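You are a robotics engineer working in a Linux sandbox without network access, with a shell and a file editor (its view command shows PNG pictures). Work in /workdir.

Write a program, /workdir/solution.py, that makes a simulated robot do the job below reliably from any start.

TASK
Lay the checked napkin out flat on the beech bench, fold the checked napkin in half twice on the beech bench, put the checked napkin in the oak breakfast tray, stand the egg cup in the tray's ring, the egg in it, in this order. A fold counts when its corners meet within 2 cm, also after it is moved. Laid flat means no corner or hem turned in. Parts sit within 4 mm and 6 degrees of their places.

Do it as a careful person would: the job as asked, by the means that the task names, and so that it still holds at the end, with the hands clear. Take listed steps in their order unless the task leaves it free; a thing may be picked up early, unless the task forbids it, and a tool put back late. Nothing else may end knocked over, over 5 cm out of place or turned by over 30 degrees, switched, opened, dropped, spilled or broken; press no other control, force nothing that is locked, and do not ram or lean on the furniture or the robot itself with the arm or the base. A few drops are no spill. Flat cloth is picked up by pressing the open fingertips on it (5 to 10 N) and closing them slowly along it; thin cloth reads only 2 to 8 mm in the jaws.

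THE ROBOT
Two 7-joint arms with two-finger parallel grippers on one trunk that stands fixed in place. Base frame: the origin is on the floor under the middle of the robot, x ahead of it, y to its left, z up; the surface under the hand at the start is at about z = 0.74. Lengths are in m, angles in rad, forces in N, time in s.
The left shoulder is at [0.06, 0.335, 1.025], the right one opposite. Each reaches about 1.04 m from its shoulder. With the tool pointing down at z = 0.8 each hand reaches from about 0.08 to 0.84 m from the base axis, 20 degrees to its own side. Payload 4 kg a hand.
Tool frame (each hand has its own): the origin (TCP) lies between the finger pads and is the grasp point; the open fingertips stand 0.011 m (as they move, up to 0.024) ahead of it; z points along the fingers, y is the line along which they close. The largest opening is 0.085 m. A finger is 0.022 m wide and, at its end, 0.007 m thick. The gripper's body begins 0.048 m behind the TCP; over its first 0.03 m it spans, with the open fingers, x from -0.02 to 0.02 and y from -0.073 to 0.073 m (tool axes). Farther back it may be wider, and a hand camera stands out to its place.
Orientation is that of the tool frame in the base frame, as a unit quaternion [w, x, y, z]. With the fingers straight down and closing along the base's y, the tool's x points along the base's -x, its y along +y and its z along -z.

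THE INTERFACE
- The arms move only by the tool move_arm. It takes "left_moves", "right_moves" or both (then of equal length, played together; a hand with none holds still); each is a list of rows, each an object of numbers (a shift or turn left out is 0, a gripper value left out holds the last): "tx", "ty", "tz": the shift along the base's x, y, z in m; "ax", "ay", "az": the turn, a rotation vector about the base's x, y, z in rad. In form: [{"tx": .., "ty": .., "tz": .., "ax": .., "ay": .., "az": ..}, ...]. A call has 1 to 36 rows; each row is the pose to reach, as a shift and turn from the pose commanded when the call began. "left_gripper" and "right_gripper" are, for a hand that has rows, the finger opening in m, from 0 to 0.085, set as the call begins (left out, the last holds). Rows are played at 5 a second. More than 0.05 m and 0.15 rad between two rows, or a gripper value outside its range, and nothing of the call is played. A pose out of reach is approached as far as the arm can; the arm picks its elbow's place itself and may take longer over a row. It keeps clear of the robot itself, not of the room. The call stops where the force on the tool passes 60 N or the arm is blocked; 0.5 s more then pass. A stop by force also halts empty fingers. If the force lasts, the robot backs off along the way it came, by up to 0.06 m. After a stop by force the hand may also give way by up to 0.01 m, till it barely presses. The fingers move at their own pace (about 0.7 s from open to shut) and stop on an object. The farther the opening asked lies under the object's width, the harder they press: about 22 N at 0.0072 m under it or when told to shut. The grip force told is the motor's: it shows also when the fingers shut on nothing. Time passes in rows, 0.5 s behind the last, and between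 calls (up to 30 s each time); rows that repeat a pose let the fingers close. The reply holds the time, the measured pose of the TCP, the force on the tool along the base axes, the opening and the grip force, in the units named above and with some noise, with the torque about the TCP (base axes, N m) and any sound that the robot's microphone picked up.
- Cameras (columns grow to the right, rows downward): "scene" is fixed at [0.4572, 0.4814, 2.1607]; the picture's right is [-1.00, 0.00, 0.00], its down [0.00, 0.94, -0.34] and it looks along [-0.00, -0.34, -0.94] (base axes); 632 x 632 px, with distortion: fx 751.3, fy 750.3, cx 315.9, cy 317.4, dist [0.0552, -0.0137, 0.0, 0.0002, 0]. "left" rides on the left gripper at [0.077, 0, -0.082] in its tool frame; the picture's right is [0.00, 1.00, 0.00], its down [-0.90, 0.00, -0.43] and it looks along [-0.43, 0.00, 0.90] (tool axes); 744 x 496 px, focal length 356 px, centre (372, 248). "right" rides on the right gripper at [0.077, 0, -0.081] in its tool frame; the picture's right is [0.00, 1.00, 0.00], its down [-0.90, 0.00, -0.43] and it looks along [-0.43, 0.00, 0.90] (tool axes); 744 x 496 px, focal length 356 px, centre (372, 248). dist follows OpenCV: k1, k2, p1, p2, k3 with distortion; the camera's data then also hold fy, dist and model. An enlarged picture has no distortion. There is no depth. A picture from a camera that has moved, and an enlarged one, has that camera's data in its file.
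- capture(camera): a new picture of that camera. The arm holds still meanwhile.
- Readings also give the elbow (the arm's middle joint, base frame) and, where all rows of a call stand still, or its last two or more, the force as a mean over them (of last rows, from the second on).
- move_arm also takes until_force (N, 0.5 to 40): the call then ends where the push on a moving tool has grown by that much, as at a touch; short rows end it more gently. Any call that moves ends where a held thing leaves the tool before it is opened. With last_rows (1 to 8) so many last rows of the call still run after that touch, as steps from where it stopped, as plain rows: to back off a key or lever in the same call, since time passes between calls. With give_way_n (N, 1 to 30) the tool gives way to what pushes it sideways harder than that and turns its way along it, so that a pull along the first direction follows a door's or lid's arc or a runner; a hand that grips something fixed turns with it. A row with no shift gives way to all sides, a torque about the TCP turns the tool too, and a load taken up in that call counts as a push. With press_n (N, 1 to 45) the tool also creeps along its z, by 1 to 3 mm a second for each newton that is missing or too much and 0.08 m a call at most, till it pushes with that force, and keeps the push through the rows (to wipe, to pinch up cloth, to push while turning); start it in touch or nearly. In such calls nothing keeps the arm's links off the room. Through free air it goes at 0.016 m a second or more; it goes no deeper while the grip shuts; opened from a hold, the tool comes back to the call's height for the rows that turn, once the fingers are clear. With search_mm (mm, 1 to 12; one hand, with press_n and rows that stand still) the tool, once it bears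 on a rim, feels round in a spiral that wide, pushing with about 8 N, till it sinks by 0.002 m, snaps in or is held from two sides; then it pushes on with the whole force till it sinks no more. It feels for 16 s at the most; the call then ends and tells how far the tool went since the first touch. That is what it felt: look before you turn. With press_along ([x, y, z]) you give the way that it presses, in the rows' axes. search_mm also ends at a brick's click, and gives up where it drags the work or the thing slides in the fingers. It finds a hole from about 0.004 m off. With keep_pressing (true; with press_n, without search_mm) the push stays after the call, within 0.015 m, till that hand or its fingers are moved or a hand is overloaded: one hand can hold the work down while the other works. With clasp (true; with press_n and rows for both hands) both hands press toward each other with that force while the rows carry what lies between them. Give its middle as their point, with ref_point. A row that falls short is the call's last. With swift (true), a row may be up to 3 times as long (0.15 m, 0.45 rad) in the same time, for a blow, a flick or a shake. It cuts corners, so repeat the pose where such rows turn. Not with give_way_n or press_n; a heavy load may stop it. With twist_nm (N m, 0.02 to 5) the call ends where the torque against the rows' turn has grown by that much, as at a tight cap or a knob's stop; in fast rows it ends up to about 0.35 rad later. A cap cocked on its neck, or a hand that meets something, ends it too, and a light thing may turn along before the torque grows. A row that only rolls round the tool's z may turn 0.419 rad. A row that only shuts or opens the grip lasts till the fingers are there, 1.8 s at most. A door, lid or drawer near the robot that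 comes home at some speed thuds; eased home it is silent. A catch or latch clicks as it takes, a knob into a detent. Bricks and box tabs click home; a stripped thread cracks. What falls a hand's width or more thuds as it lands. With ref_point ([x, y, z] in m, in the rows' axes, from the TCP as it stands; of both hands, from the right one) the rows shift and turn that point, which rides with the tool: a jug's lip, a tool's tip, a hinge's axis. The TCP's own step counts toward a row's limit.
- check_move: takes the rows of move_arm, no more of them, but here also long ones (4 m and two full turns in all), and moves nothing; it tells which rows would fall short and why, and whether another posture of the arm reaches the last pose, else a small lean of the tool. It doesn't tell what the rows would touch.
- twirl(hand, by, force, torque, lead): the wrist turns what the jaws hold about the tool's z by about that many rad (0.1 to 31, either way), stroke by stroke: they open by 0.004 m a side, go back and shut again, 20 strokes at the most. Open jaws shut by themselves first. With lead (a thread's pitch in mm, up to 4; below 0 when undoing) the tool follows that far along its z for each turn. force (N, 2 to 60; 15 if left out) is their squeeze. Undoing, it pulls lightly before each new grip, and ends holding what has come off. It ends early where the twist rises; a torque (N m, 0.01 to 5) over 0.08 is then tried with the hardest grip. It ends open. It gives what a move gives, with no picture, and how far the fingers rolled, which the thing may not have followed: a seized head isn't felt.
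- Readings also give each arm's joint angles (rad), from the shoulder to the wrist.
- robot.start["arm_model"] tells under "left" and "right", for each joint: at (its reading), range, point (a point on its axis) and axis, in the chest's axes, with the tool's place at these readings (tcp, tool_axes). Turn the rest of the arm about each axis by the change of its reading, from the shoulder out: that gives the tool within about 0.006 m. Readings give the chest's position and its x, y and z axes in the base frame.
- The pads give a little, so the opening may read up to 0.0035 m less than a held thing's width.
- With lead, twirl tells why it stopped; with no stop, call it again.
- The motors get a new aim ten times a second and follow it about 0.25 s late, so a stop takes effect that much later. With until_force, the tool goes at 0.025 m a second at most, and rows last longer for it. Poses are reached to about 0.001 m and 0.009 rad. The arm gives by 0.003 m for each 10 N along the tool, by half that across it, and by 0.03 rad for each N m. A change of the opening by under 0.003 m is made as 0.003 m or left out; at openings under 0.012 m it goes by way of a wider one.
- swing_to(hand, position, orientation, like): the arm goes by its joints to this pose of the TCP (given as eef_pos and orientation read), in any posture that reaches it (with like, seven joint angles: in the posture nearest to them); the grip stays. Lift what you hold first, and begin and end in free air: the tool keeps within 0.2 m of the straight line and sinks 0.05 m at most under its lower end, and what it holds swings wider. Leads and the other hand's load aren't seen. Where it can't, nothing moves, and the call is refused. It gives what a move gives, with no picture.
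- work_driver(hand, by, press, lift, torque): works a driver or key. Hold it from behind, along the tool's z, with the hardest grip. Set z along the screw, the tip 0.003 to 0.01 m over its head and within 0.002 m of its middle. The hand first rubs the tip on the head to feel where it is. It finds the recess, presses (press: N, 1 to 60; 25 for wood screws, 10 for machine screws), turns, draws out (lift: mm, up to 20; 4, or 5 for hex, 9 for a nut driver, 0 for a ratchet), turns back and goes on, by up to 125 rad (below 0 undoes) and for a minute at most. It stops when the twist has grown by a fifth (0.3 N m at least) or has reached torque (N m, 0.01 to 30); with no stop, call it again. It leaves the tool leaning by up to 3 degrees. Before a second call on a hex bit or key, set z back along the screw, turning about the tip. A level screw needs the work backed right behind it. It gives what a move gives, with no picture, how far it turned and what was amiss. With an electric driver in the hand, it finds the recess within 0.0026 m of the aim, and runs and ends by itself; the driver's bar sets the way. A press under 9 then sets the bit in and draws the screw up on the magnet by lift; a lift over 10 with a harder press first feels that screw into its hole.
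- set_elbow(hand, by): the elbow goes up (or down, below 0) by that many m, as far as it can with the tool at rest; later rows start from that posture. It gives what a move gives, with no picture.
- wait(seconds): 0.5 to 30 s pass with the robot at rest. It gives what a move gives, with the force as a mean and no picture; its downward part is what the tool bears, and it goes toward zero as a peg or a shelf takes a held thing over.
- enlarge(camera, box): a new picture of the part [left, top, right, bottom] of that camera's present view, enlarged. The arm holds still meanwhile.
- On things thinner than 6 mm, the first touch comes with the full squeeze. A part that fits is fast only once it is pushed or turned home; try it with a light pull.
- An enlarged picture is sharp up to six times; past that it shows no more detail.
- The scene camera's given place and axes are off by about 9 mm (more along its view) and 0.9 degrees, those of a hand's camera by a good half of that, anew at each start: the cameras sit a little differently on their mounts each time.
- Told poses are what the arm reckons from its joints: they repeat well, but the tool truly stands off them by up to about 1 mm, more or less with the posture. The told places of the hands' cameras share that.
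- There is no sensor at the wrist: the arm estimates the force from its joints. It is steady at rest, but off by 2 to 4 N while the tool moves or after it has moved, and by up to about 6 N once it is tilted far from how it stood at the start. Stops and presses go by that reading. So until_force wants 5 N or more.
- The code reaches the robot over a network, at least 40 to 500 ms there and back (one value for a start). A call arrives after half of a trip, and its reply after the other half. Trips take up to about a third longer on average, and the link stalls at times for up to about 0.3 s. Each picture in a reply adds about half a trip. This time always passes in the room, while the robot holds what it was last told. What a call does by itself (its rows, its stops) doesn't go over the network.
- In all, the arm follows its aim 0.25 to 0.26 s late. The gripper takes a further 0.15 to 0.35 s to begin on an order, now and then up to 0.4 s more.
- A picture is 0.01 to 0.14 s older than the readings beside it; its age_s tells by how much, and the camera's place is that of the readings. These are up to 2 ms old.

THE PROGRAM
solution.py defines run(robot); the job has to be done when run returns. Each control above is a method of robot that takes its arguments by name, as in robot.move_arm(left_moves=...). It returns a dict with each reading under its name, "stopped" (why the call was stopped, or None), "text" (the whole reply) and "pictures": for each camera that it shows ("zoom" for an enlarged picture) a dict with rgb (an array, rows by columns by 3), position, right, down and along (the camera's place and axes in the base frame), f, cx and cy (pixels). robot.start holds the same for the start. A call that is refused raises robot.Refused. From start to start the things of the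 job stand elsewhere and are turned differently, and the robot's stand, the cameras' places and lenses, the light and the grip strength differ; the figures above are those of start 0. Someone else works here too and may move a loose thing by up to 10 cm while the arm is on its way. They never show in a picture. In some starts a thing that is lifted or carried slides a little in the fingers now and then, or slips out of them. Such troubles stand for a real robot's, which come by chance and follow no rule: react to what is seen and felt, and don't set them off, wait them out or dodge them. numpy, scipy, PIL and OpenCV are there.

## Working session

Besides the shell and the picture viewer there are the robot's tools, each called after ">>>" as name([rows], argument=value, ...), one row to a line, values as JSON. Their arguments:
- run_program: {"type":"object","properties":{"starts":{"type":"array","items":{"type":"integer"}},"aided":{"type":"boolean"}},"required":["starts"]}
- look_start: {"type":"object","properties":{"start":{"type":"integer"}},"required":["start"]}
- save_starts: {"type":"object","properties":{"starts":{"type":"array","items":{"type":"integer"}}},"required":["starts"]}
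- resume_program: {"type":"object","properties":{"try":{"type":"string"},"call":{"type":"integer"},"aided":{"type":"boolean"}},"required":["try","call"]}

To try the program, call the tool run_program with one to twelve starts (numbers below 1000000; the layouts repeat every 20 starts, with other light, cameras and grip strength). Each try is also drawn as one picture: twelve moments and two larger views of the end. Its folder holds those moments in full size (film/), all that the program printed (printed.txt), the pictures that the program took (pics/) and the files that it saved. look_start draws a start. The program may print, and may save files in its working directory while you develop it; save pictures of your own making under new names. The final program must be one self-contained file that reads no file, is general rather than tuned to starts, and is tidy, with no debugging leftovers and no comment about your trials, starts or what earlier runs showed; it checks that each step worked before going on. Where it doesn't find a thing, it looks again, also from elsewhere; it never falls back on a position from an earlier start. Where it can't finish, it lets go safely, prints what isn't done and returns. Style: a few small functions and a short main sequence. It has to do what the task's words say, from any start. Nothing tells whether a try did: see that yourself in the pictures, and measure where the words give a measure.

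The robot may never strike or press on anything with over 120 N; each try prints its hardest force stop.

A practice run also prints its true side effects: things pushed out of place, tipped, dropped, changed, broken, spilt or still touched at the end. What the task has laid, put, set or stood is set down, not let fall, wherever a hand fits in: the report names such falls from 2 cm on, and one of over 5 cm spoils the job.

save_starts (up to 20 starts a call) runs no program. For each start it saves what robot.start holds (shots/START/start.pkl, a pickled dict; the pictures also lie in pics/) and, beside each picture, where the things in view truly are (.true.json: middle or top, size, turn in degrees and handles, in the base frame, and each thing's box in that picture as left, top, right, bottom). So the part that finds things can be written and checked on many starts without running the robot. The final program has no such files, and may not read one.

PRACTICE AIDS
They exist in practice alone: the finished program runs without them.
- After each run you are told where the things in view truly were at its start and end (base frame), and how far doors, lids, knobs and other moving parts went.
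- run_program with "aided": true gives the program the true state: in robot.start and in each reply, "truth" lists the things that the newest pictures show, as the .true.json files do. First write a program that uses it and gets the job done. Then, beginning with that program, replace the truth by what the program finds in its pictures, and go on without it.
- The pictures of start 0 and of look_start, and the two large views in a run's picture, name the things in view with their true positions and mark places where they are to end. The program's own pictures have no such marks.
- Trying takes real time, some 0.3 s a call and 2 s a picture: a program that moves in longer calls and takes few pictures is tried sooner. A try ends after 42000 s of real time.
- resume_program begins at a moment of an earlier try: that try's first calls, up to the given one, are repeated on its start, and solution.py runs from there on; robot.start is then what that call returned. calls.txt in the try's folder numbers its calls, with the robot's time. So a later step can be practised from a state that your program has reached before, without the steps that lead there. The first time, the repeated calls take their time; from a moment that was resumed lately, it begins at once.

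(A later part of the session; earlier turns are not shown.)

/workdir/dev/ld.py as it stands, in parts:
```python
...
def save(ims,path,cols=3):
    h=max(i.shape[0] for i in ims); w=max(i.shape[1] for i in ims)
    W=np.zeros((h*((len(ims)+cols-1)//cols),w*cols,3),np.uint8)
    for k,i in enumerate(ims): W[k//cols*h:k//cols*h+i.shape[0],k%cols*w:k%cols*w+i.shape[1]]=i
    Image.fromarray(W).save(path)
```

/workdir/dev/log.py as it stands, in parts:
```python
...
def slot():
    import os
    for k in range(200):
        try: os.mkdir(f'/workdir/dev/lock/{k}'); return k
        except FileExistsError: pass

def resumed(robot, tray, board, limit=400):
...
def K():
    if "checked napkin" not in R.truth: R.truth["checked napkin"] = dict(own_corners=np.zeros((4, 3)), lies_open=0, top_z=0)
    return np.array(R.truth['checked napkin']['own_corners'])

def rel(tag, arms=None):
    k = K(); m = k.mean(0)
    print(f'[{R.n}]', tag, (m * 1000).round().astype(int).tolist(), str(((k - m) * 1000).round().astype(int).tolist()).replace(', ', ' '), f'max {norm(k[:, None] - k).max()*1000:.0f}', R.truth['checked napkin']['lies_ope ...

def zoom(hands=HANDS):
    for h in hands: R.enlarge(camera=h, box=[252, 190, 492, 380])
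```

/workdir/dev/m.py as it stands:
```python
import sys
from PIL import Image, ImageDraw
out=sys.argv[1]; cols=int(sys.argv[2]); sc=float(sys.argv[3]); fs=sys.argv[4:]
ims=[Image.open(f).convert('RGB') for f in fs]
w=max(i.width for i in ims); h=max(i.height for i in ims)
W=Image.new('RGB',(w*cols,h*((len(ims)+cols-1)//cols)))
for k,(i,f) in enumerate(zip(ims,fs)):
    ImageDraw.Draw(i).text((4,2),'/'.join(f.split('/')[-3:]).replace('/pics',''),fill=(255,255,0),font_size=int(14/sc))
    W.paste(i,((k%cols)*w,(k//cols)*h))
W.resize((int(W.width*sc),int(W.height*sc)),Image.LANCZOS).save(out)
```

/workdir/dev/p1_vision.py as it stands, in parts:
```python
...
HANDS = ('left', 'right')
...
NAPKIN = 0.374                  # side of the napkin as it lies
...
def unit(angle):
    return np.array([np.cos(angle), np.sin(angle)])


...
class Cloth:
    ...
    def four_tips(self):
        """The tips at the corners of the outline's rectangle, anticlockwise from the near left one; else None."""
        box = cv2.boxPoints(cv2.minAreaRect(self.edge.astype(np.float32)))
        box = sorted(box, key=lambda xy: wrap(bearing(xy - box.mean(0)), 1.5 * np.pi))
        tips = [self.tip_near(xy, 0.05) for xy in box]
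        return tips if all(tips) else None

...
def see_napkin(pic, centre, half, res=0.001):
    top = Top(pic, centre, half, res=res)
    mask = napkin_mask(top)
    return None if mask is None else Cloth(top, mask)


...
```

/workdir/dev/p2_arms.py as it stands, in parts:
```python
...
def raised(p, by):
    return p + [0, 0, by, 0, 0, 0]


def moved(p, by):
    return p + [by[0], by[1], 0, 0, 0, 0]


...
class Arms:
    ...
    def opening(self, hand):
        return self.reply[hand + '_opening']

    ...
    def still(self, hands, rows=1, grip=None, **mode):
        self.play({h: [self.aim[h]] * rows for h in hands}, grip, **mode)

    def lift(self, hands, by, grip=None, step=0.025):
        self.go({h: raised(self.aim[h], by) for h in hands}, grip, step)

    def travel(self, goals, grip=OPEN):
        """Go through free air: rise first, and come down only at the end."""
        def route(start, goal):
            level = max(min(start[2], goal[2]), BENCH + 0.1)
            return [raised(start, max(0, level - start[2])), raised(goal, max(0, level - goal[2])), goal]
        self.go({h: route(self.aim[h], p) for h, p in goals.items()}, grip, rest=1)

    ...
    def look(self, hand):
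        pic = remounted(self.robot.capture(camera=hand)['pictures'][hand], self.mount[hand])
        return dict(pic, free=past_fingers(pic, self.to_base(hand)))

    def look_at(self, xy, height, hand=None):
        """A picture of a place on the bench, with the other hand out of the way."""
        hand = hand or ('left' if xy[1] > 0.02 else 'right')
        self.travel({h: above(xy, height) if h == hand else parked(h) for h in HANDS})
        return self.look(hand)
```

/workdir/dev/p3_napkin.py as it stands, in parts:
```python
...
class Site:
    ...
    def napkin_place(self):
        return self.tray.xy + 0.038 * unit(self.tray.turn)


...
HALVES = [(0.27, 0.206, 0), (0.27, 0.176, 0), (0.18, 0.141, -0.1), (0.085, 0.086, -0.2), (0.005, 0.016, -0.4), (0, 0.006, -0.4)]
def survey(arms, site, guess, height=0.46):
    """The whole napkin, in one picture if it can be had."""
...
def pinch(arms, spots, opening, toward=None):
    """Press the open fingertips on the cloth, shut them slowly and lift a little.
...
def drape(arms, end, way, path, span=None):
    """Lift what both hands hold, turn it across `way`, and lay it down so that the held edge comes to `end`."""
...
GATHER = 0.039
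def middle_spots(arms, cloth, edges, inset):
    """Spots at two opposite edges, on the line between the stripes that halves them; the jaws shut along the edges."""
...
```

View /tmp/a.png

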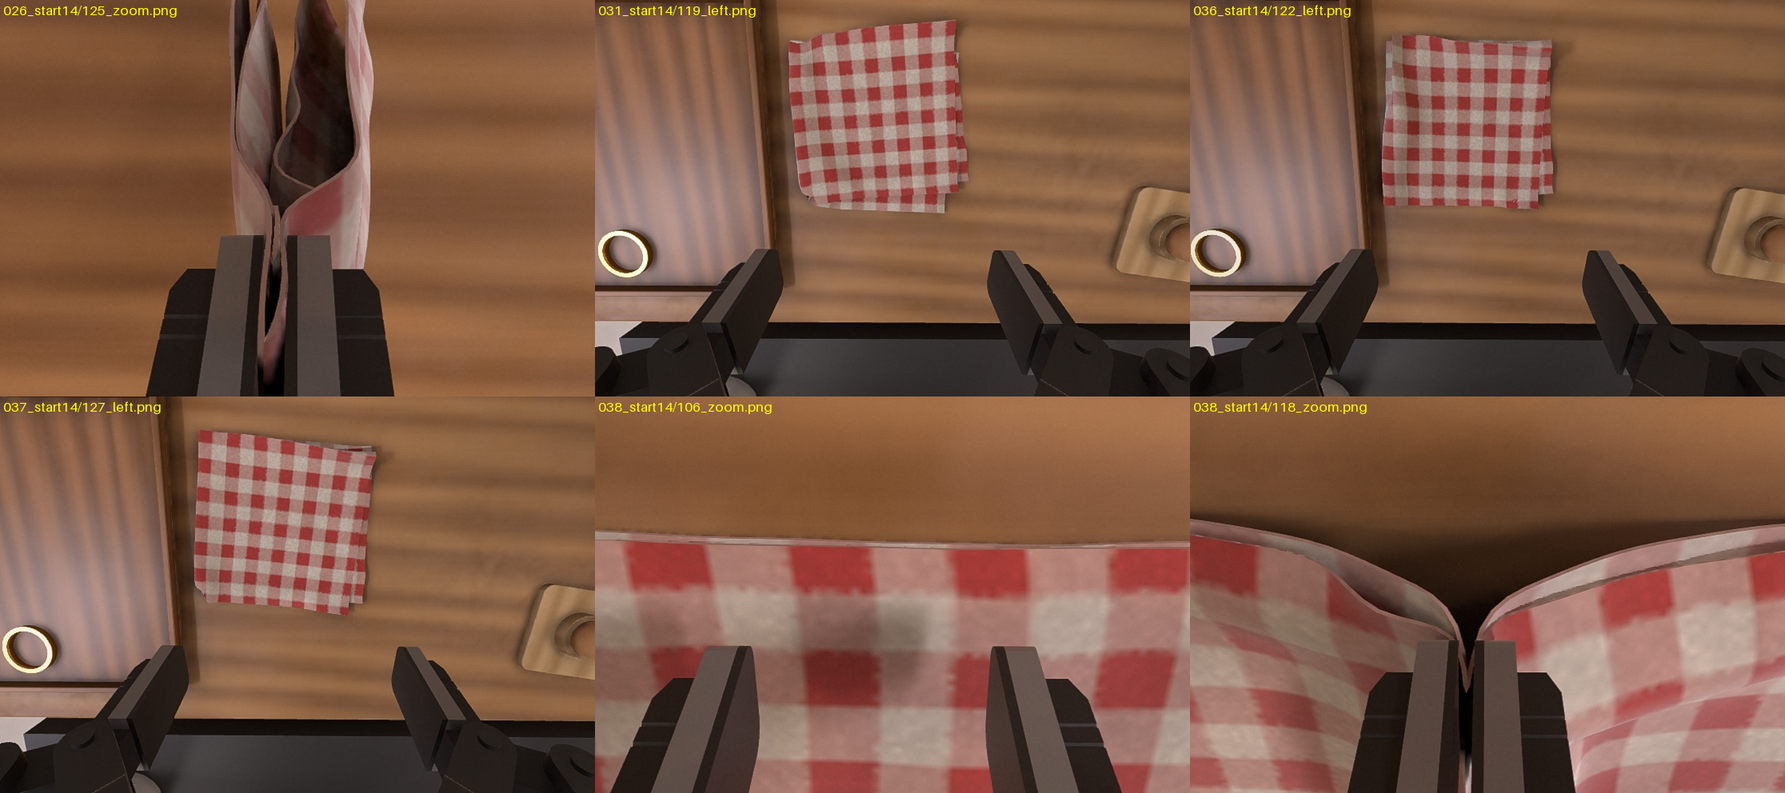

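```bash
cd /workdir; cat > dev/x5.py <<'EOF'

def tell(tag, arms, K0, hands=('right',)):
    zoom(hands); print(tag, str(((K() - K0)[:, :2] * 1000).round().astype(int).tolist()).replace(', ', ' '), [arms.opening(h) for h in HANDS])

def rolled(p, roll, inset):
    inward = -unit(p[3])
    return np.r_[p[:2] + (inset - 0.016) * inward, p[2] + 0.011 * abs(roll), p[3], roll * inward]

def grab(arms, spots, k):
    K0 = K(); P = spots['right']
    o, roll, inset, n = {0: (0.072, 0.03, 0.016, 4), 1: (0.08, 0.15, 0.012, 4), 2: (0.06, 0.15, 0.012, 4), 3: (0.05, 0.15, 0.012, 4)}[k]; print(o, roll, inset)
    spots['right'] = rolled(P, roll, inset)
    arms.travel({h: raised(p, 0.03) for h, p in spots.items()}, o); arms.go({h: raised(p, -0.004 * (o > 0.06)) for h, p in spots.items()}); arms.still(spots, 4, press_n=9)
    for i in range(n - 1, -1, -1):
        arms.still(spots, 1, i / n * o, press_n=9)
        if i < 3: tell(round(i / n * o, 3), arms, K0)
    arms.lift(spots, 0.03, 0.0, 0.015); tell('up', arms, K0)
    return True

def run(robot):
    arms, site = resumed(robot, (0.403, 0.373, -0.007), (0.309, -0.287, -0.147)); k = slot(); print('variant', k)
    cloth = see_napkin(arms.look('left'), (0.46, 0.03), 0.3)
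    nl, nr, fr, fl = cloth.four_tips()
    if not grab(arms, middle_spots(arms, cloth, {'left': (fr, fl), 'right': (nl, nr)}, 0.016), k): return
    go = arms.go
    def told(*a, **kw):
        go(*a, **kw); arms.look('right'); rel('drape', arms)
    arms.go = told
    drape(arms, np.array([site.napkin_place()[0], site.y + 0.15]), unit(np.pi / 2), HALVES)
    arms.go = go
    arms.look_at(np.array([0.44, 0.1]), 0.22); rel('fold 2')
EOF
cat dev/p1_vision.py dev/p2_arms.py dev/p3_napkin.py dev/log.py dev/x5.py > solution.py; rm -rf dev/lock/*; python3 -c "import solution"
```

```text
(no output)
```

>>> resume_program(try="027_start14", call=68, aided=true)

```text
start 14: the program ran to its end; ended at 191 s after 28 calls; force stops 0; side effects: none; picture: runs/049_start14/film.png
truly, at the start (base frame, m): checked napkin middle [0.579, -0.349, 0.758], its own corners [[0.608, -0.276, 0.745], [0.68, -0.346, 0.743], [0.608, -0.473, 0.741], [0.411, -0.302, 0.741]], 30% lying open; beech bench top [0.585, 0.19, 0.74], turned -90.0 degrees; oak breakfast tray top [0.443, 0.37, 0.746], turned -90.0 degrees; egg cup middle [0.299, -0.333, 0.771], turned -8.0 degrees; boiled egg middle [0.312, -0.244, 0.777], turned -8.0 degrees; oak breakfast tray middle [0.405, 0.37, 0.751], turned -90.0 degrees; egg board middle [0.305, -0.288, 0.752], turned -8.0 degrees
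truly, at the end (base frame, m): checked napkin middle [0.438, 0.113, 0.743], its own corners [[0.346, 0.025, 0.751], [0.35, 0.044, 0.749], [0.363, 0.009, 0.741], [0.362, 0.009, 0.745]], 26% lying open; beech bench top [0.585, 0.19, 0.74], turned -90.0 degrees; oak breakfast tray top [0.443, 0.37, 0.746], turned -90.0 degrees; egg cup middle [0.299, -0.333, 0.771], turned -8.0 degrees; boiled egg middle [0.312, -0.244, 0.777], turned -8.0 degrees; oak breakfast tray middle [0.405, 0.37, 0.751], turned -90.0 degrees; egg board middle [0.305, -0.288, 0.752], turned -8.0 degrees
variant 0
0.072 0.03 0.016
0.036 [[-1 21] [3 -16] [3 -15] [-1 21]] [0.0353, 0.0367]
0.018 [[0 27] [3 -26] [5 -21] [1 26]] [0.0164, 0.0185]
0.0 [[-1 36] [4 -32] [7 -22] [5 28]] [0.0028, 0.0032]
up [[3 38] [1 -36] [6 -24] [8 30]] [0.0028, 0.0032]
[21] drape [357, -90, 783] [[-10 -13 7] [-7 17 16] [8 -1 -13] [8 -3 -11]] max 37 0.06 0.976 [0.0028, 0.0032]
[23] drape [355, 22, 747] [[-9 3 4] [-5 22 2] [8 -13 -6] [7 -13 -1]] max 38 0.24 0.774 [0.0028, 0.0032]
[26] drape [355, 22, 746] [[-9 3 4] [-5 22 2] [8 -13 -6] [7 -13 -2]] max 38 0.26 0.773 [0.0399, 0.0399]
[28] fold 2 [355, 22, 746] [[-9 3 4] [-5 22 2] [8 -13 -6] [7 -13 -2]] max 38 0.26 0.773
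```

>>> resume_program(try="027_start14", call=68, aided=true)

```text
start 14: the program ran to its end; ended at 189 s after 28 calls; force stops 0; side effects: none; picture: runs/050_start14/film.png
truly, at the start (base frame, m): checked napkin middle [0.579, -0.349, 0.758], its own corners [[0.608, -0.276, 0.745], [0.68, -0.346, 0.743], [0.608, -0.473, 0.741], [0.411, -0.302, 0.741]], 30% lying open; beech bench top [0.585, 0.19, 0.74], turned -90.0 degrees; oak breakfast tray top [0.443, 0.37, 0.746], turned -90.0 degrees; egg cup middle [0.299, -0.333, 0.771], turned -8.0 degrees; boiled egg middle [0.312, -0.244, 0.777], turned -8.0 degrees; oak breakfast tray middle [0.405, 0.37, 0.751], turned -90.0 degrees; egg board middle [0.305, -0.288, 0.752], turned -8.0 degrees
truly, at the end (base frame, m): checked napkin middle [0.443, 0.112, 0.744], its own corners [[0.351, 0.026, 0.757], [0.359, 0.047, 0.749], [0.366, 0.01, 0.741], [0.367, 0.008, 0.746]], 26% lying open; beech bench top [0.585, 0.19, 0.74], turned -90.0 degrees; oak breakfast tray top [0.443, 0.37, 0.746], turned -90.0 degrees; egg cup middle [0.299, -0.333, 0.771], turned -8.0 degrees; boiled egg middle [0.312, -0.244, 0.777], turned -8.0 degrees; oak breakfast tray middle [0.405, 0.37, 0.751], turned -90.0 degrees; egg board middle [0.305, -0.288, 0.752], turned -8.0 degrees
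variant 1
0.08 0.15 0.012
0.04 [[0 21] [1 -18] [0 -17] [1 19]] [0.0409, 0.0409]
0.02 [[3 29] [4 -27] [5 -20] [4 25]] [0.0189, 0.0199]
0.0 [[2 35] [7 -32] [9 -22] [7 25]] [0.0024, 0.0032]
up [[4 38] [3 -37] [7 -25] [8 29]] [0.0024, 0.0032]
[21] drape [360, -90, 783] [[-11 -8 8] [-3 2 13] [5 4 -10] [9 2 -11]] max 29 0.05 0.975 [0.0024, 0.0032]
[23] drape [361, 23, 748] [[-10 3 9] [-2 24 1] [5 -13 -7] [6 -15 -2]] max 40 0.25 0.772 [0.0024, 0.0032]
[26] drape [361, 23, 748] [[-10 3 9] [-2 24 1] [5 -13 -7] [6 -15 -2]] max 40 0.26 0.77 [0.0403, 0.0403]
[28] fold 2 [361, 23, 748] [[-10 3 9] [-2 24 1] [5 -13 -7] [6 -15 -2]] max 40 0.26 0.77
```

>>> resume_program(try="027_start14", call=68, aided=true)

```text
start 14: the program ran to its end; ended at 189 s after 28 calls; force stops 0; side effects: none; picture: runs/051_start14/film.png
truly, at the start (base frame, m): checked napkin middle [0.579, -0.349, 0.758], its own corners [[0.608, -0.276, 0.745], [0.68, -0.346, 0.743], [0.608, -0.473, 0.741], [0.411, -0.302, 0.741]], 30% lying open; beech bench top [0.585, 0.19, 0.74], turned -90.0 degrees; oak breakfast tray top [0.443, 0.37, 0.746], turned -90.0 degrees; egg cup middle [0.299, -0.333, 0.771], turned -8.0 degrees; boiled egg middle [0.312, -0.244, 0.777], turned -8.0 degrees; oak breakfast tray middle [0.405, 0.37, 0.751], turned -90.0 degrees; egg board middle [0.305, -0.288, 0.752], turned -8.0 degrees
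truly, at the end (base frame, m): checked napkin middle [0.453, 0.104, 0.748], its own corners [[0.338, 0.032, 0.749], [0.349, 0.064, 0.743], [0.456, 0.012, 0.741], [0.446, -0.015, 0.764]], 28% lying open; beech bench top [0.585, 0.19, 0.74], turned -90.0 degrees; oak breakfast tray top [0.443, 0.37, 0.746], turned -90.0 degrees; egg cup middle [0.299, -0.333, 0.771], turned -8.0 degrees; boiled egg middle [0.312, -0.244, 0.777], turned -8.0 degrees; oak breakfast tray middle [0.405, 0.37, 0.751], turned -90.0 degrees; egg board middle [0.305, -0.288, 0.752], turned -8.0 degrees
variant 2
0.06 0.15 0.012
0.03 [[-3 18] [1 -14] [1 -13] [-2 18]] [0.0304, 0.0301]
0.015 [[-4 26] [2 -21] [2 -21] [-3 26]] [0.0157, 0.0157]
0.0 [[-7 36] [2 -27] [2 -26] [-2 29]] [0.0063, 0.0066]
up [[-14 40] [-3 -35] [0 -27] [-3 29]] [0.0028, 0.0024]
[21] drape [398, -83, 768] [[-64 -22 27] [-43 -4 25] [64 25 -27] [42 1 -27]] max 147 0.09 0.967 [0.0028, 0.0024]
[23] drape [396, 24, 750] [[-60 8 -2] [-48 40 -8] [60 -12 -9] [48 -37 19]] max 126 0.26 0.77 [0.0032, 0.0024]
[26] drape [397, 23, 749] [[-59 9 0] [-48 41 -6] [59 -11 -8] [49 -38 15]] max 127 0.28 0.771 [0.0399, 0.0403]
[28] fold 2 [397, 23, 749] [[-59 9 0] [-48 41 -6] [59 -11 -8] [49 -38 15]] max 127 0.28 0.771
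```

```bash
cd /workdir; ls runs/049_start14/pics/*.png; python3 dev/m.py /tmp/a.png 3 0.8 $(ls runs/049_start14/pics/*.png | tail -9)
```

```text
runs/049_start14/pics/091_left.png
runs/049_start14/pics/093_left.png
runs/049_start14/pics/094_right.png
runs/049_start14/pics/095_left.png
runs/049_start14/pics/098_left.png
runs/049_start14/pics/099_right.png
runs/049_start14/pics/106_zoom.png
runs/049_start14/pics/108_zoom.png
runs/049_start14/pics/110_zoom.png
runs/049_start14/pics/113_zoom.png
runs/049_start14/pics/115_right.png
runs/049_start14/pics/117_right.png
runs/049_start14/pics/121_right.png
runs/049_start14/pics/123_left.png
```

View /tmp/a.png

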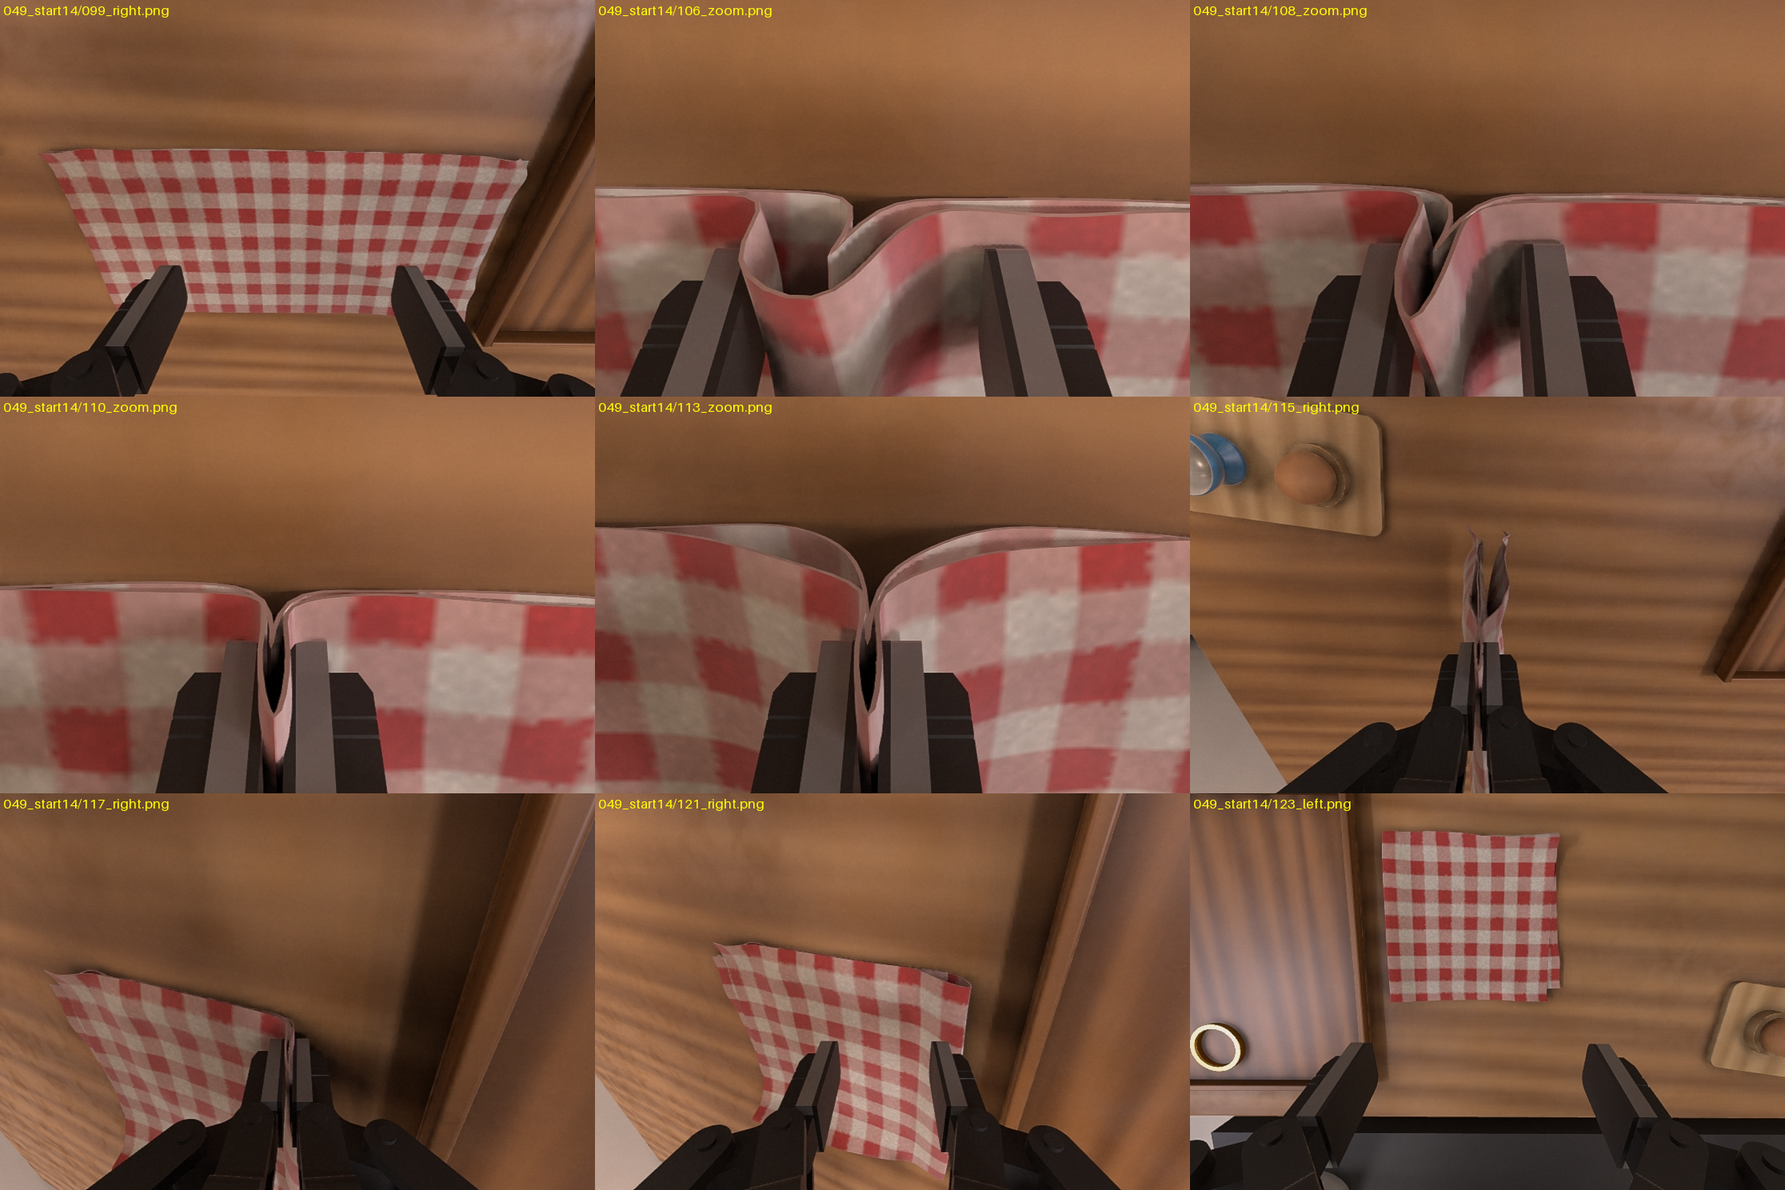

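```bash
cd /workdir; cat > dev/x5.py <<'EOF'

def tell(tag, arms, K0, hands=('right',)):
    zoom(hands); print(tag, str(((K() - K0)[:, :2] * 1000).round().astype(int).tolist()).replace(', ', ' '), [arms.opening(h) for h in HANDS])

def rolled(p, roll, inset):
    inward = -unit(p[3])
    return np.r_[p[:2] + (inset - 0.016) * inward, p[2] + 0.011 * abs(roll), p[3], roll * inward]

def grab(arms, spots, o, roll, inset, n=3):
    K0 = K(); P = spots['right']
    spots['right'] = rolled(P, roll, inset)
    arms.travel({h: raised(p, 0.03) for h, p in spots.items()}, o); arms.go({h: raised(p, -0.004 * (o > 0.06)) for h, p in spots.items()}); arms.still(spots, 4, press_n=9); zoom(['right'])
    for i in range(n - 1, -1, -1):
        arms.still(spots, 1, i / n * o, press_n=9)
        if i < 2: tell(round(i / n * o, 3), arms, K0)
    arms.lift(spots, 0.03, 0.0, 0.015); tell('up', arms, K0)

def run(robot):
    arms, site = resumed(robot, (0.403, 0.373, -0.007), (0.309, -0.287, -0.147)); k = slot()
    delta, o, roll, inset = {0: (0.004, 0.039, 0.2, 0.011), 1: (0.0065, 0.039, 0.2, 0.011)}[k]; print('variant', k, delta, o, roll, inset)
    cloth = see_napkin(arms.look('left'), (0.48, 0.03), 0.36)
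    nl, nr, fr, fl = cloth.four_tips(); K0 = K()
    pinch(arms, {h: moved(p, (-delta, 0)) for h, p in middle_spots(arms, cloth, {'left': (fl, nl), 'right': (nr, fr)}, 0.016).items()}, GATHER); tell('pinch 1', arms, K0, HANDS)
    end = np.array([site.napkin_place()[0] + NAPKIN / 4, site.y])
    drape(arms, end, unit(0), HALVES)
    cloth = survey(arms, site, end - (NAPKIN / 4, 0), 0.28); rel('fold 1')
    nl, nr, fr, fl = cloth.four_tips()
    grab(arms, middle_spots(arms, cloth, {'left': (fr, fl), 'right': (nl, nr)}, 0.016), o, roll, inset)
    go = arms.go
    def told(*a, **kw):
        go(*a, **kw); arms.look('right'); rel('drape', arms); arms.go = go
    arms.go = told
    drape(arms, np.array([site.napkin_place()[0], site.y + 0.15]), unit(np.pi / 2), HALVES)
    arms.look_at(np.array([0.44, 0.1]), 0.22); rel('fold 2')
EOF
cat dev/p1_vision.py dev/p2_arms.py dev/p3_napkin.py dev/log.py dev/x5.py > solution.py; rm -rf dev/lock/*; python3 -c "import solution"; sed -n 52,56p runs/027_start14/calls.txt
```

```text
52 115.2 s move_arm
53 115.3 s capture
54 119.5 s move_arm
55 119.7 s capture
56 120.0 s capture
```

>>> resume_program(try="027_start14", call=53, aided=true)

```text
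start 14: the program ran to its end; ended at 192 s after 43 calls; force stops 0; side effects: none; picture: runs/052_start14/film.png
truly, at the start (base frame, m): checked napkin middle [0.579, -0.349, 0.758], its own corners [[0.608, -0.276, 0.745], [0.68, -0.346, 0.743], [0.608, -0.473, 0.741], [0.411, -0.302, 0.741]], 30% lying open; beech bench top [0.585, 0.19, 0.74], turned -90.0 degrees; oak breakfast tray top [0.443, 0.37, 0.746], turned -90.0 degrees; egg cup middle [0.299, -0.333, 0.771], turned -8.0 degrees; boiled egg middle [0.312, -0.244, 0.777], turned -8.0 degrees; oak breakfast tray middle [0.405, 0.37, 0.751], turned -90.0 degrees; egg board middle [0.305, -0.288, 0.752], turned -8.0 degrees
truly, at the end (base frame, m): checked napkin middle [0.436, 0.102, 0.744], its own corners [[0.346, 0.011, 0.751], [0.34, 0.042, 0.749], [0.349, 0.014, 0.741], [0.346, 0.008, 0.746]], 26% lying open; beech bench top [0.585, 0.19, 0.74], turned -90.0 degrees; oak breakfast tray top [0.443, 0.37, 0.746], turned -90.0 degrees; egg cup middle [0.299, -0.333, 0.771], turned -8.0 degrees; boiled egg middle [0.312, -0.244, 0.777], turned -8.0 degrees; oak breakfast tray middle [0.405, 0.37, 0.751], turned -90.0 degrees; egg board middle [0.305, -0.288, 0.752], turned -8.0 degrees
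variant 0 0.004 0.039 0.2 0.011
pinch 1 [[18 -2] [15 -3] [-25 1] [-22 0]] [0.0021, 0.0021]
[22] t=152 seen 0.50 [58 90 50 60] [383 190 374 192] [74 98 59 88] | true 0.51 [8 369 6 377] top 0.749
[22] fold 1 [364, 28, 743] [[-2 -186 6] [0 184 -2] [1 190 -2] [0 -188 -2]] max 377 0.51 0.749 
0.013 [[-3 15] [1 -12] [2 -12] [-3 15]] [0.0123, 0.0129]
0.0 [[-3 20] [1 -17] [1 -16] [-4 21]] [0.0046, 0.0049]
up [[-4 23] [-3 -20] [-3 -19] [-4 24]] [0.0046, 0.0028]
[38] drape [350, -95, 777] [[0 -16 -2] [-4 16 15] [3 6 -8] [2 -6 -7]] max 36 0.06 0.961 [0.0046, 0.0028]
[43] fold 2 [345, 19, 747] [[1 -8 4] [-5 23 2] [4 -5 -6] [1 -11 -1]] max 35 0.26 0.767
```

>>> resume_program(try="027_start14", call=53, aided=true)

```text
start 14: the program ran to its end; ended at 191 s after 43 calls; force stops 0; side effects: none; picture: runs/053_start14/film.png
truly, at the start (base frame, m): checked napkin middle [0.579, -0.349, 0.758], its own corners [[0.608, -0.276, 0.745], [0.68, -0.346, 0.743], [0.608, -0.473, 0.741], [0.411, -0.302, 0.741]], 30% lying open; beech bench top [0.585, 0.19, 0.74], turned -90.0 degrees; oak breakfast tray top [0.443, 0.37, 0.746], turned -90.0 degrees; egg cup middle [0.299, -0.333, 0.771], turned -8.0 degrees; boiled egg middle [0.312, -0.244, 0.777], turned -8.0 degrees; oak breakfast tray middle [0.405, 0.37, 0.751], turned -90.0 degrees; egg board middle [0.305, -0.288, 0.752], turned -8.0 degrees
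truly, at the end (base frame, m): checked napkin middle [0.465, 0.087, 0.748], its own corners [[0.359, 0.008, 0.75], [0.369, 0.027, 0.742], [0.466, 0.041, 0.741], [0.47, -0.039, 0.741]], 28% lying open; beech bench top [0.585, 0.19, 0.74], turned -90.0 degrees; oak breakfast tray top [0.443, 0.37, 0.746], turned -90.0 degrees; egg cup middle [0.299, -0.333, 0.771], turned -8.0 degrees; boiled egg middle [0.312, -0.244, 0.777], turned -8.0 degrees; oak breakfast tray middle [0.405, 0.37, 0.751], turned -90.0 degrees; egg board middle [0.305, -0.288, 0.752], turned -8.0 degrees
variant 1 0.0065 0.039 0.2 0.011
pinch 1 [[17 4] [27 0] [-26 2] [-25 1]] [0.0021, 0.0021]
[22] t=152 seen 0.50 [39 39 53 40] [378 188 371 193] [-98 29 -55 79] | true 0.5 [6 367 21 375] top 0.758
[22] fold 1 [372, 35, 747] [[-10 -183 4] [19 183 -4] [-2 187 -6] [-7 -188 5]] max 375 0.5 0.758 
0.013 [[0 13] [1 -6] [4 -4] [0 13]] [0.0136, 0.0129]
0.0 [[-1 18] [-2 -14] [4 -9] [-1 18]] [0.0046, 0.0018]
up [[1 18] [-5 -18] [4 -10] [0 18]] [0.0046, 0.0018]
[38] drape [407, -82, 758] [[-49 -19 14] [-38 -3 20] [60 39 -17] [26 -16 -17]] max 127 0.08 0.959 [0.0046, 0.0018]
[43] fold 2 [416, 9, 744] [[-57 -1 6] [-47 18 -2] [50 32 -3] [54 -48 -3]] max 121 0.28 0.78
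```

```bash
cd /workdir; ls runs/052_start14/pics/*.png; python3 - <<'EOF'
from PIL import Image
import glob
f=sorted(glob.glob('runs/052_start14/pics/*.png'))
for i,x in enumerate(f): print(i,x)
EOF
python3 dev/m.py /tmp/a.png 3 0.8 $(ls runs/052_start14/pics/*.png | tail -9)
```

```text
runs/052_start14/pics/072_left.png
runs/052_start14/pics/074_left.png
runs/052_start14/pics/075_right.png
runs/052_start14/pics/076_left.png
runs/052_start14/pics/079_left.png
runs/052_start14/pics/080_right.png
runs/052_start14/pics/090_zoom.png
runs/052_start14/pics/091_zoom.png
runs/052_start14/pics/098_left.png
runs/052_start14/pics/101_left.png
runs/052_start14/pics/102_right.png
runs/052_start14/pics/106_zoom.png
runs/052_start14/pics/110_zoom.png
runs/052_start14/pics/112_zoom.png
runs/052_start14/pics/114_zoom.png
runs/052_start14/pics/117_right.png
runs/052_start14/pics/123_left.png
0 runs/052_start14/pics/072_left.png
1 runs/052_start14/pics/074_left.png
2 runs/052_start14/pics/075_right.png
3 runs/052_start14/pics/076_left.png
4 runs/052_start14/pics/079_left.png
5 runs/052_start14/pics/080_right.png
6 runs/052_start14/pics/090_zoom.png
7 runs/052_start14/pics/091_zoom.png
8 runs/052_start14/pics/098_left.png
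9 runs/052_start14/pics/101_left.png
10 runs/052_start14/pics/102_right.png
11 runs/052_start14/pics/106_zoom.png
12 runs/052_start14/pics/110_zoom.png
13 runs/052_start14/pics/112_zoom.png
14 runs/052_start14/pics/114_zoom.png
15 runs/052_start14/pics/117_right.png
16 runs/052_start14/pics/123_left.png
```

View /tmp/a.png

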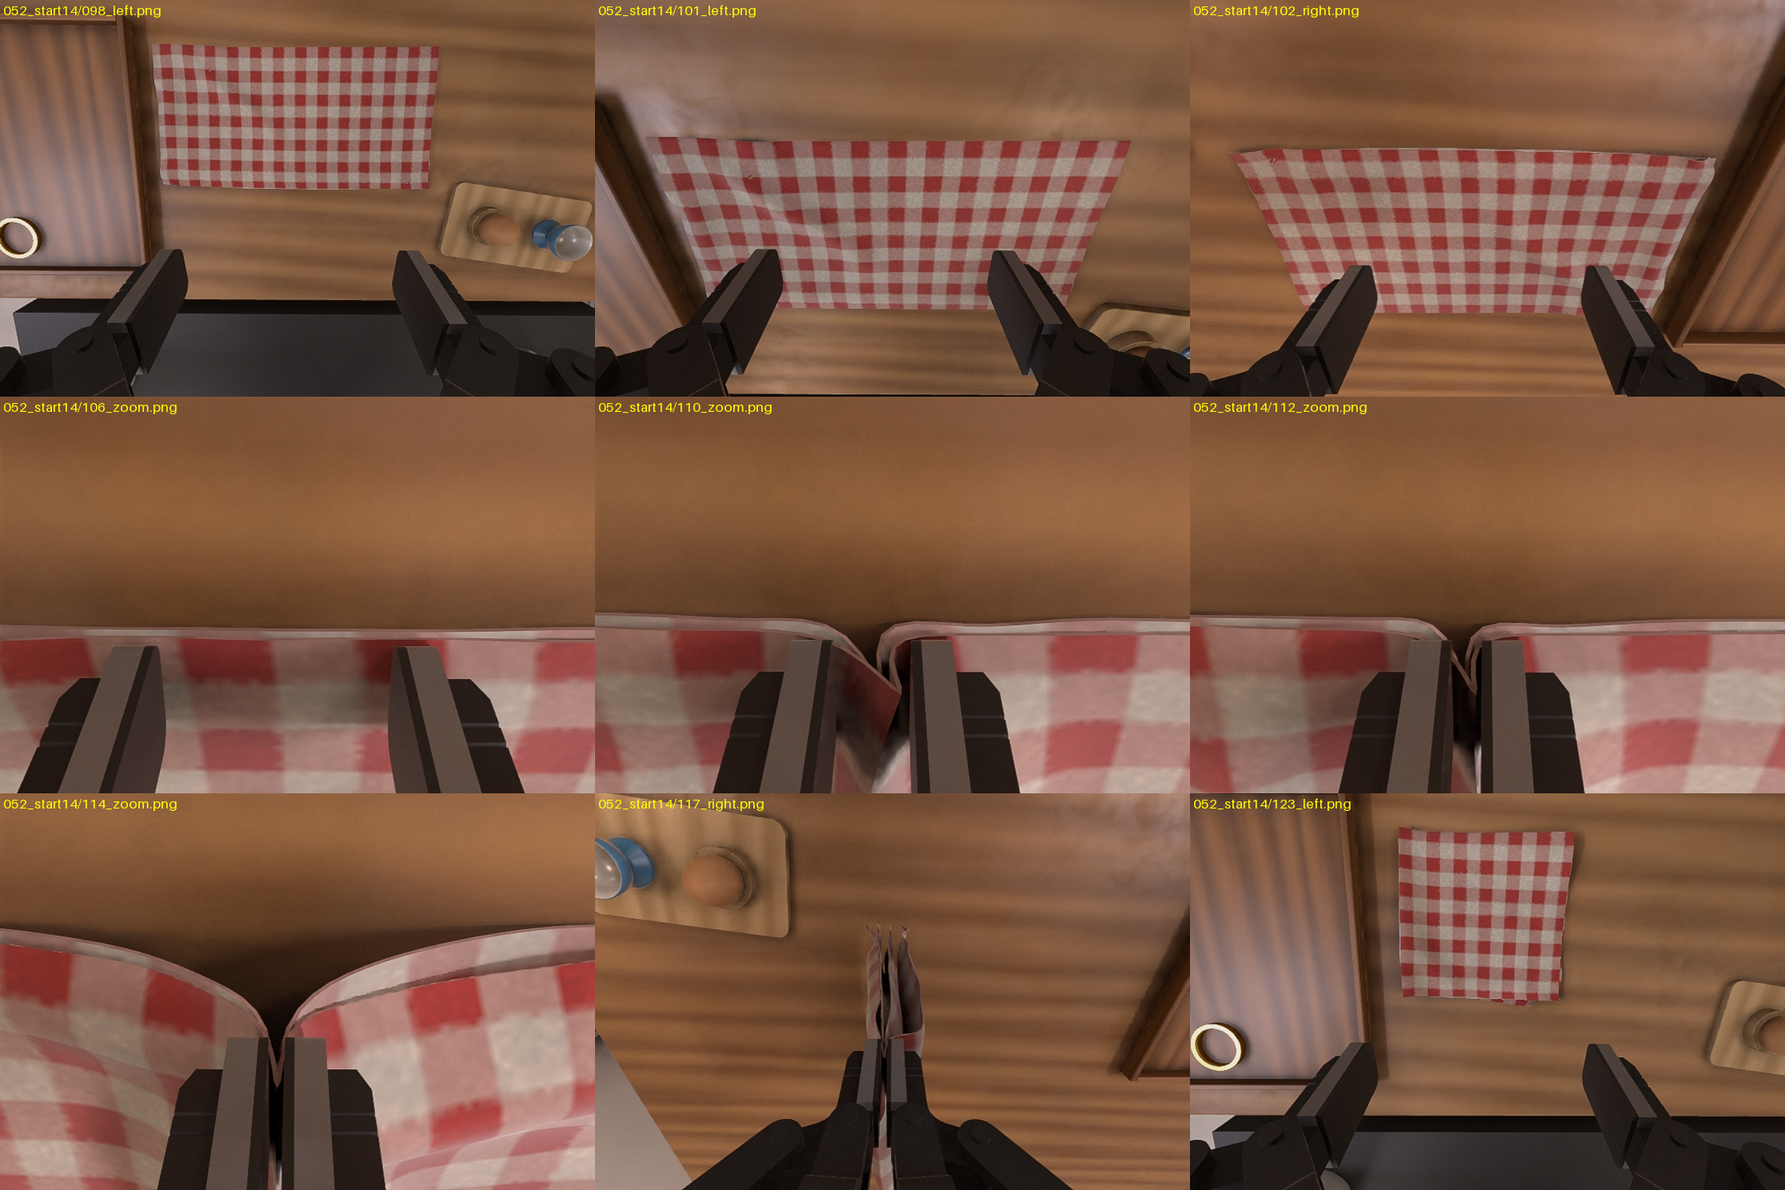

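```bash
cd /workdir; python3 - <<'EOF'
import glob,re,ast
for f in sorted(glob.glob('runs/0[23]*/log.txt')):
    last=None; prev=''; out=[]
    for l in open(f):
        if 'NAPKIN' in l:
            m=re.match(r'\s+NAPKIN (\[\[.*\]\]) (\S+) (\S+)',l); k=ast.literal_eval(m[1])
            if float(m[2])>=0.97 and 'survey' in prev: out.append((prev.split()[0],[p[2]-740 for p in k],[p[0] for p in k],m[3]))
        else: prev=l
    if out: print(f.split('/')[1], out[-1])
EOF
grep variant runs/035*/printed.txt
```

```text
027_start0 ('[103]', [-4, 4, 3, -5], [278, 644, 648, 275], '0.751')
027_start1 ('[53]', [-11, 0, 1, 1], [277, 278, 653, 643], '0.747')
027_start14 ('[53]', [8, 1, 1, 7], [285, 287, 655, 656], '0.749')
027_start7 ('[83]', [7, 1, 1, 4], [266, 274, 646, 638], '0.747')
035_start20 ('[90]', [1, 5, 1, 7], [296, 670, 673, 298], '0.748')
035_start21 ('[78]', [1, 1, 1, 2], [339, 332, 709, 710], '0.748')
035_start22 ('[51]', [1, 1, 1, 1], [279, 282, 654, 645], '0.747')
035_start27 ('[99]', [1, 1, 7, 1], [300, 266, 635, 674], '0.747')
035_start29 ('[142]', [3, 3, 4, 1], [361, 326, 697, 718], '0.75')
035_start32 ('[119]', [3, 1, 1, 1], [641, 652, 279, 286], '0.747')
035_start34 ('[51]', [1, 1, 7, 1], [315, 314, 684, 687], '0.747')
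035_start37 ('[123]', [1, 11, 5, 5], [357, 365, 734, 728], '0.751')
035_start39 ('[52]', [1, 1, 1, 4], [314, 311, 682, 685], '0.748')
runs/035_start20/printed.txt:variant False 0.034 a
runs/035_start21/printed.txt:variant True 0.034 b
runs/035_start22/printed.txt:variant False 0.039 c
runs/035_start23/printed.txt:variant True 0.039 a
runs/035_start24/printed.txt:variant False 0.044 b
runs/035_start25/printed.txt:variant True 0.044 c
runs/035_start27/printed.txt:variant False 0.034 a
runs/035_start29/printed.txt:variant True 0.034 b
runs/035_start32/printed.txt:variant False 0.039 c
runs/035_start34/printed.txt:variant True 0.039 a
runs/035_start37/printed.txt:variant False 0.044 b
runs/035_start39/printed.txt:variant True 0.044 c
```

```bash
cd /workdir; python3 - <<'EOF'
from PIL import Image
P='runs/052_start14/pics/'
c=[('117_right',(320,140,440,220)),('102_right',(590,55,710,135)),('102_right',(20,50,140,130)),('080_right',(0,0,744,496)),('079_left',(0,0,744,496)),('123_left',(360,200,480,280))]
W=Image.new('RGB',(1800,800))
for i,(n,b) in enumerate(c): W.paste(Image.open(P+n+'.png').convert('RGB').crop(b).resize((600,400),Image.LANCZOS),(i%3*600,i//3*400))
W.save('/tmp/a.png')
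EOF
grep -n "NAPKIN" -B1 runs/052_start14/log.txt | cut -c1-150 | grep -v "^--" | tail -32
```

```text
55-[28] grab>still t=164.0 real=250 {'left_moves': 4, 'right_moves': 4, 'press_n': 9}  l [0.5329, 0.0312, 0.7642] F[-0.5, 1.1, 8.0] o0.0392 g1.5 q7 -0
56:      NAPKIN [[361, -157, 748], [364, 211, 741], [365, 217, 741], [363, -159, 741]] 0.51 0.748
57-[29] grab>zoom t=164.0 real=253 {'camera': 'right', 'box': [252, 190, 492, 380]}  
58:      NAPKIN [[361, -157, 748], [364, 211, 741], [365, 217, 741], [363, -159, 741]] 0.51 0.748
59-[30] grab>still t=166.0 real=274 {'left_moves': 1, 'right_moves': 1, 'press_n': 9, 'left_gripper': 0.026, 'right_gripper': 0.026}  l [0.5339, 0.029
60:      NAPKIN [[359, -150, 749], [366, 206, 741], [367, 213, 741], [361, -152, 741]] 0.49 0.753
61-[31] grab>still t=167.7 real=284 {'left_moves': 1, 'right_moves': 1, 'press_n': 9, 'left_gripper': 0.013, 'right_gripper': 0.013}  l [0.5341, 0.029
62:      NAPKIN [[359, -143, 749], [365, 199, 741], [367, 205, 741], [361, -145, 741]] 0.47 0.762
63-[32] grab>tell>zoom t=167.7 real=287 {'camera': 'right', 'box': [252, 190, 492, 380]}  
64:      NAPKIN [[359, -143, 749], [365, 199, 741], [367, 205, 741], [361, -145, 741]] 0.47 0.762
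65-[33] grab>still t=173.5 real=349 {'left_moves': 1, 'right_moves': 1, 'press_n': 9, 'left_gripper': 0.0, 'right_gripper': 0.0}  l [0.5336, 0.0297, 0
66:      NAPKIN [[359, -138, 749], [365, 194, 741], [366, 201, 741], [360, -139, 741]] 0.47 0.765
67-[34] grab>tell>zoom t=173.5 real=352 {'camera': 'right', 'box': [252, 190, 492, 380]}  
68:      NAPKIN [[359, -138, 749], [365, 194, 741], [366, 201, 741], [360, -139, 741]] 0.47 0.765
69-[35] grab>lift>go t=175.5 real=372 {'left_moves': 3, 'right_moves': 3, 'left_gripper': 0.0, 'right_gripper': 0.0}  l [0.5324, 0.0316, 0.79] F[0.6, 
70:      NAPKIN [[358, -135, 749], [361, 191, 741], [362, 198, 741], [360, -136, 741]] 0.45 0.789
71-[36] grab>tell>zoom t=175.5 real=374 {'camera': 'right', 'box': [252, 190, 492, 380]}  
72:      NAPKIN [[358, -135, 749], [361, 191, 741], [362, 198, 741], [360, -136, 741]] 0.45 0.789
73-[37] drape>told>go t=178.5 real=411 {'left_moves': 11, 'right_moves': 11}  l [0.5215, -0.0886, 0.9697] F[0.1, 0.1, -0.1] o0.0046 g2.7 q7 -0.922 | r
74:      NAPKIN [[350, -115, 775], [346, -78, 792], [353, -90, 769], [353, -106, 770]] 0.06 0.961
75-[38] drape>told>look t=178.5 real=415 {'camera': 'right'}  
76:      NAPKIN [[350, -111, 775], [346, -79, 792], [353, -89, 769], [352, -101, 770]] 0.06 0.961
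77-[39] drape>go t=182.3 real=450 {'left_moves': 14, 'right_moves': 14}  l [0.5221, 0.1895, 0.768] F[-0.1, -1.2, -1.2] o0.0046 g3.0 q7 -0.426 | r [0.3
78:      NAPKIN [[346, 11, 751], [340, 42, 749], [349, 14, 741], [346, 8, 746]] 0.26 0.764
79-[40] drape>release>still t=184.6 real=473 {'left_moves': 1, 'right_moves': 1, 'left_gripper': 0.04, 'right_gripper': 0.04}  l [0.5227, 0.1899, 0.76
80:      NAPKIN [[346, 11, 751], [340, 42, 749], [349, 14, 741], [346, 8, 746]] 0.26 0.767
81-[41] release>lift>go t=185.8 real=476 {'left_moves': 3, 'right_moves': 3}  l [0.5223, 0.1898, 0.8182] F[0.4, -1.7, -0.7] o0.0403 g0.0 q7 -0.419 | r
82:      NAPKIN [[346, 11, 751], [340, 42, 749], [349, 14, 741], [346, 8, 746]] 0.26 0.767
83-[42] look_at>travel>go t=192.1 real=489 {'left_moves': 28, 'right_moves': 28, 'left_gripper': 0.085, 'right_gripper': 0.085}  l [0.3693, 0.1, 0.983
84:      NAPKIN [[346, 11, 751], [340, 42, 749], [349, 14, 741], [346, 8, 746]] 0.26 0.767
85-[43] look_at>look t=192.1 real=491 {'camera': 'left'}  
86:      NAPKIN [[346, 11, 751], [340, 42, 749], [349, 14, 741], [346, 8, 746]] 0.26 0.767
```

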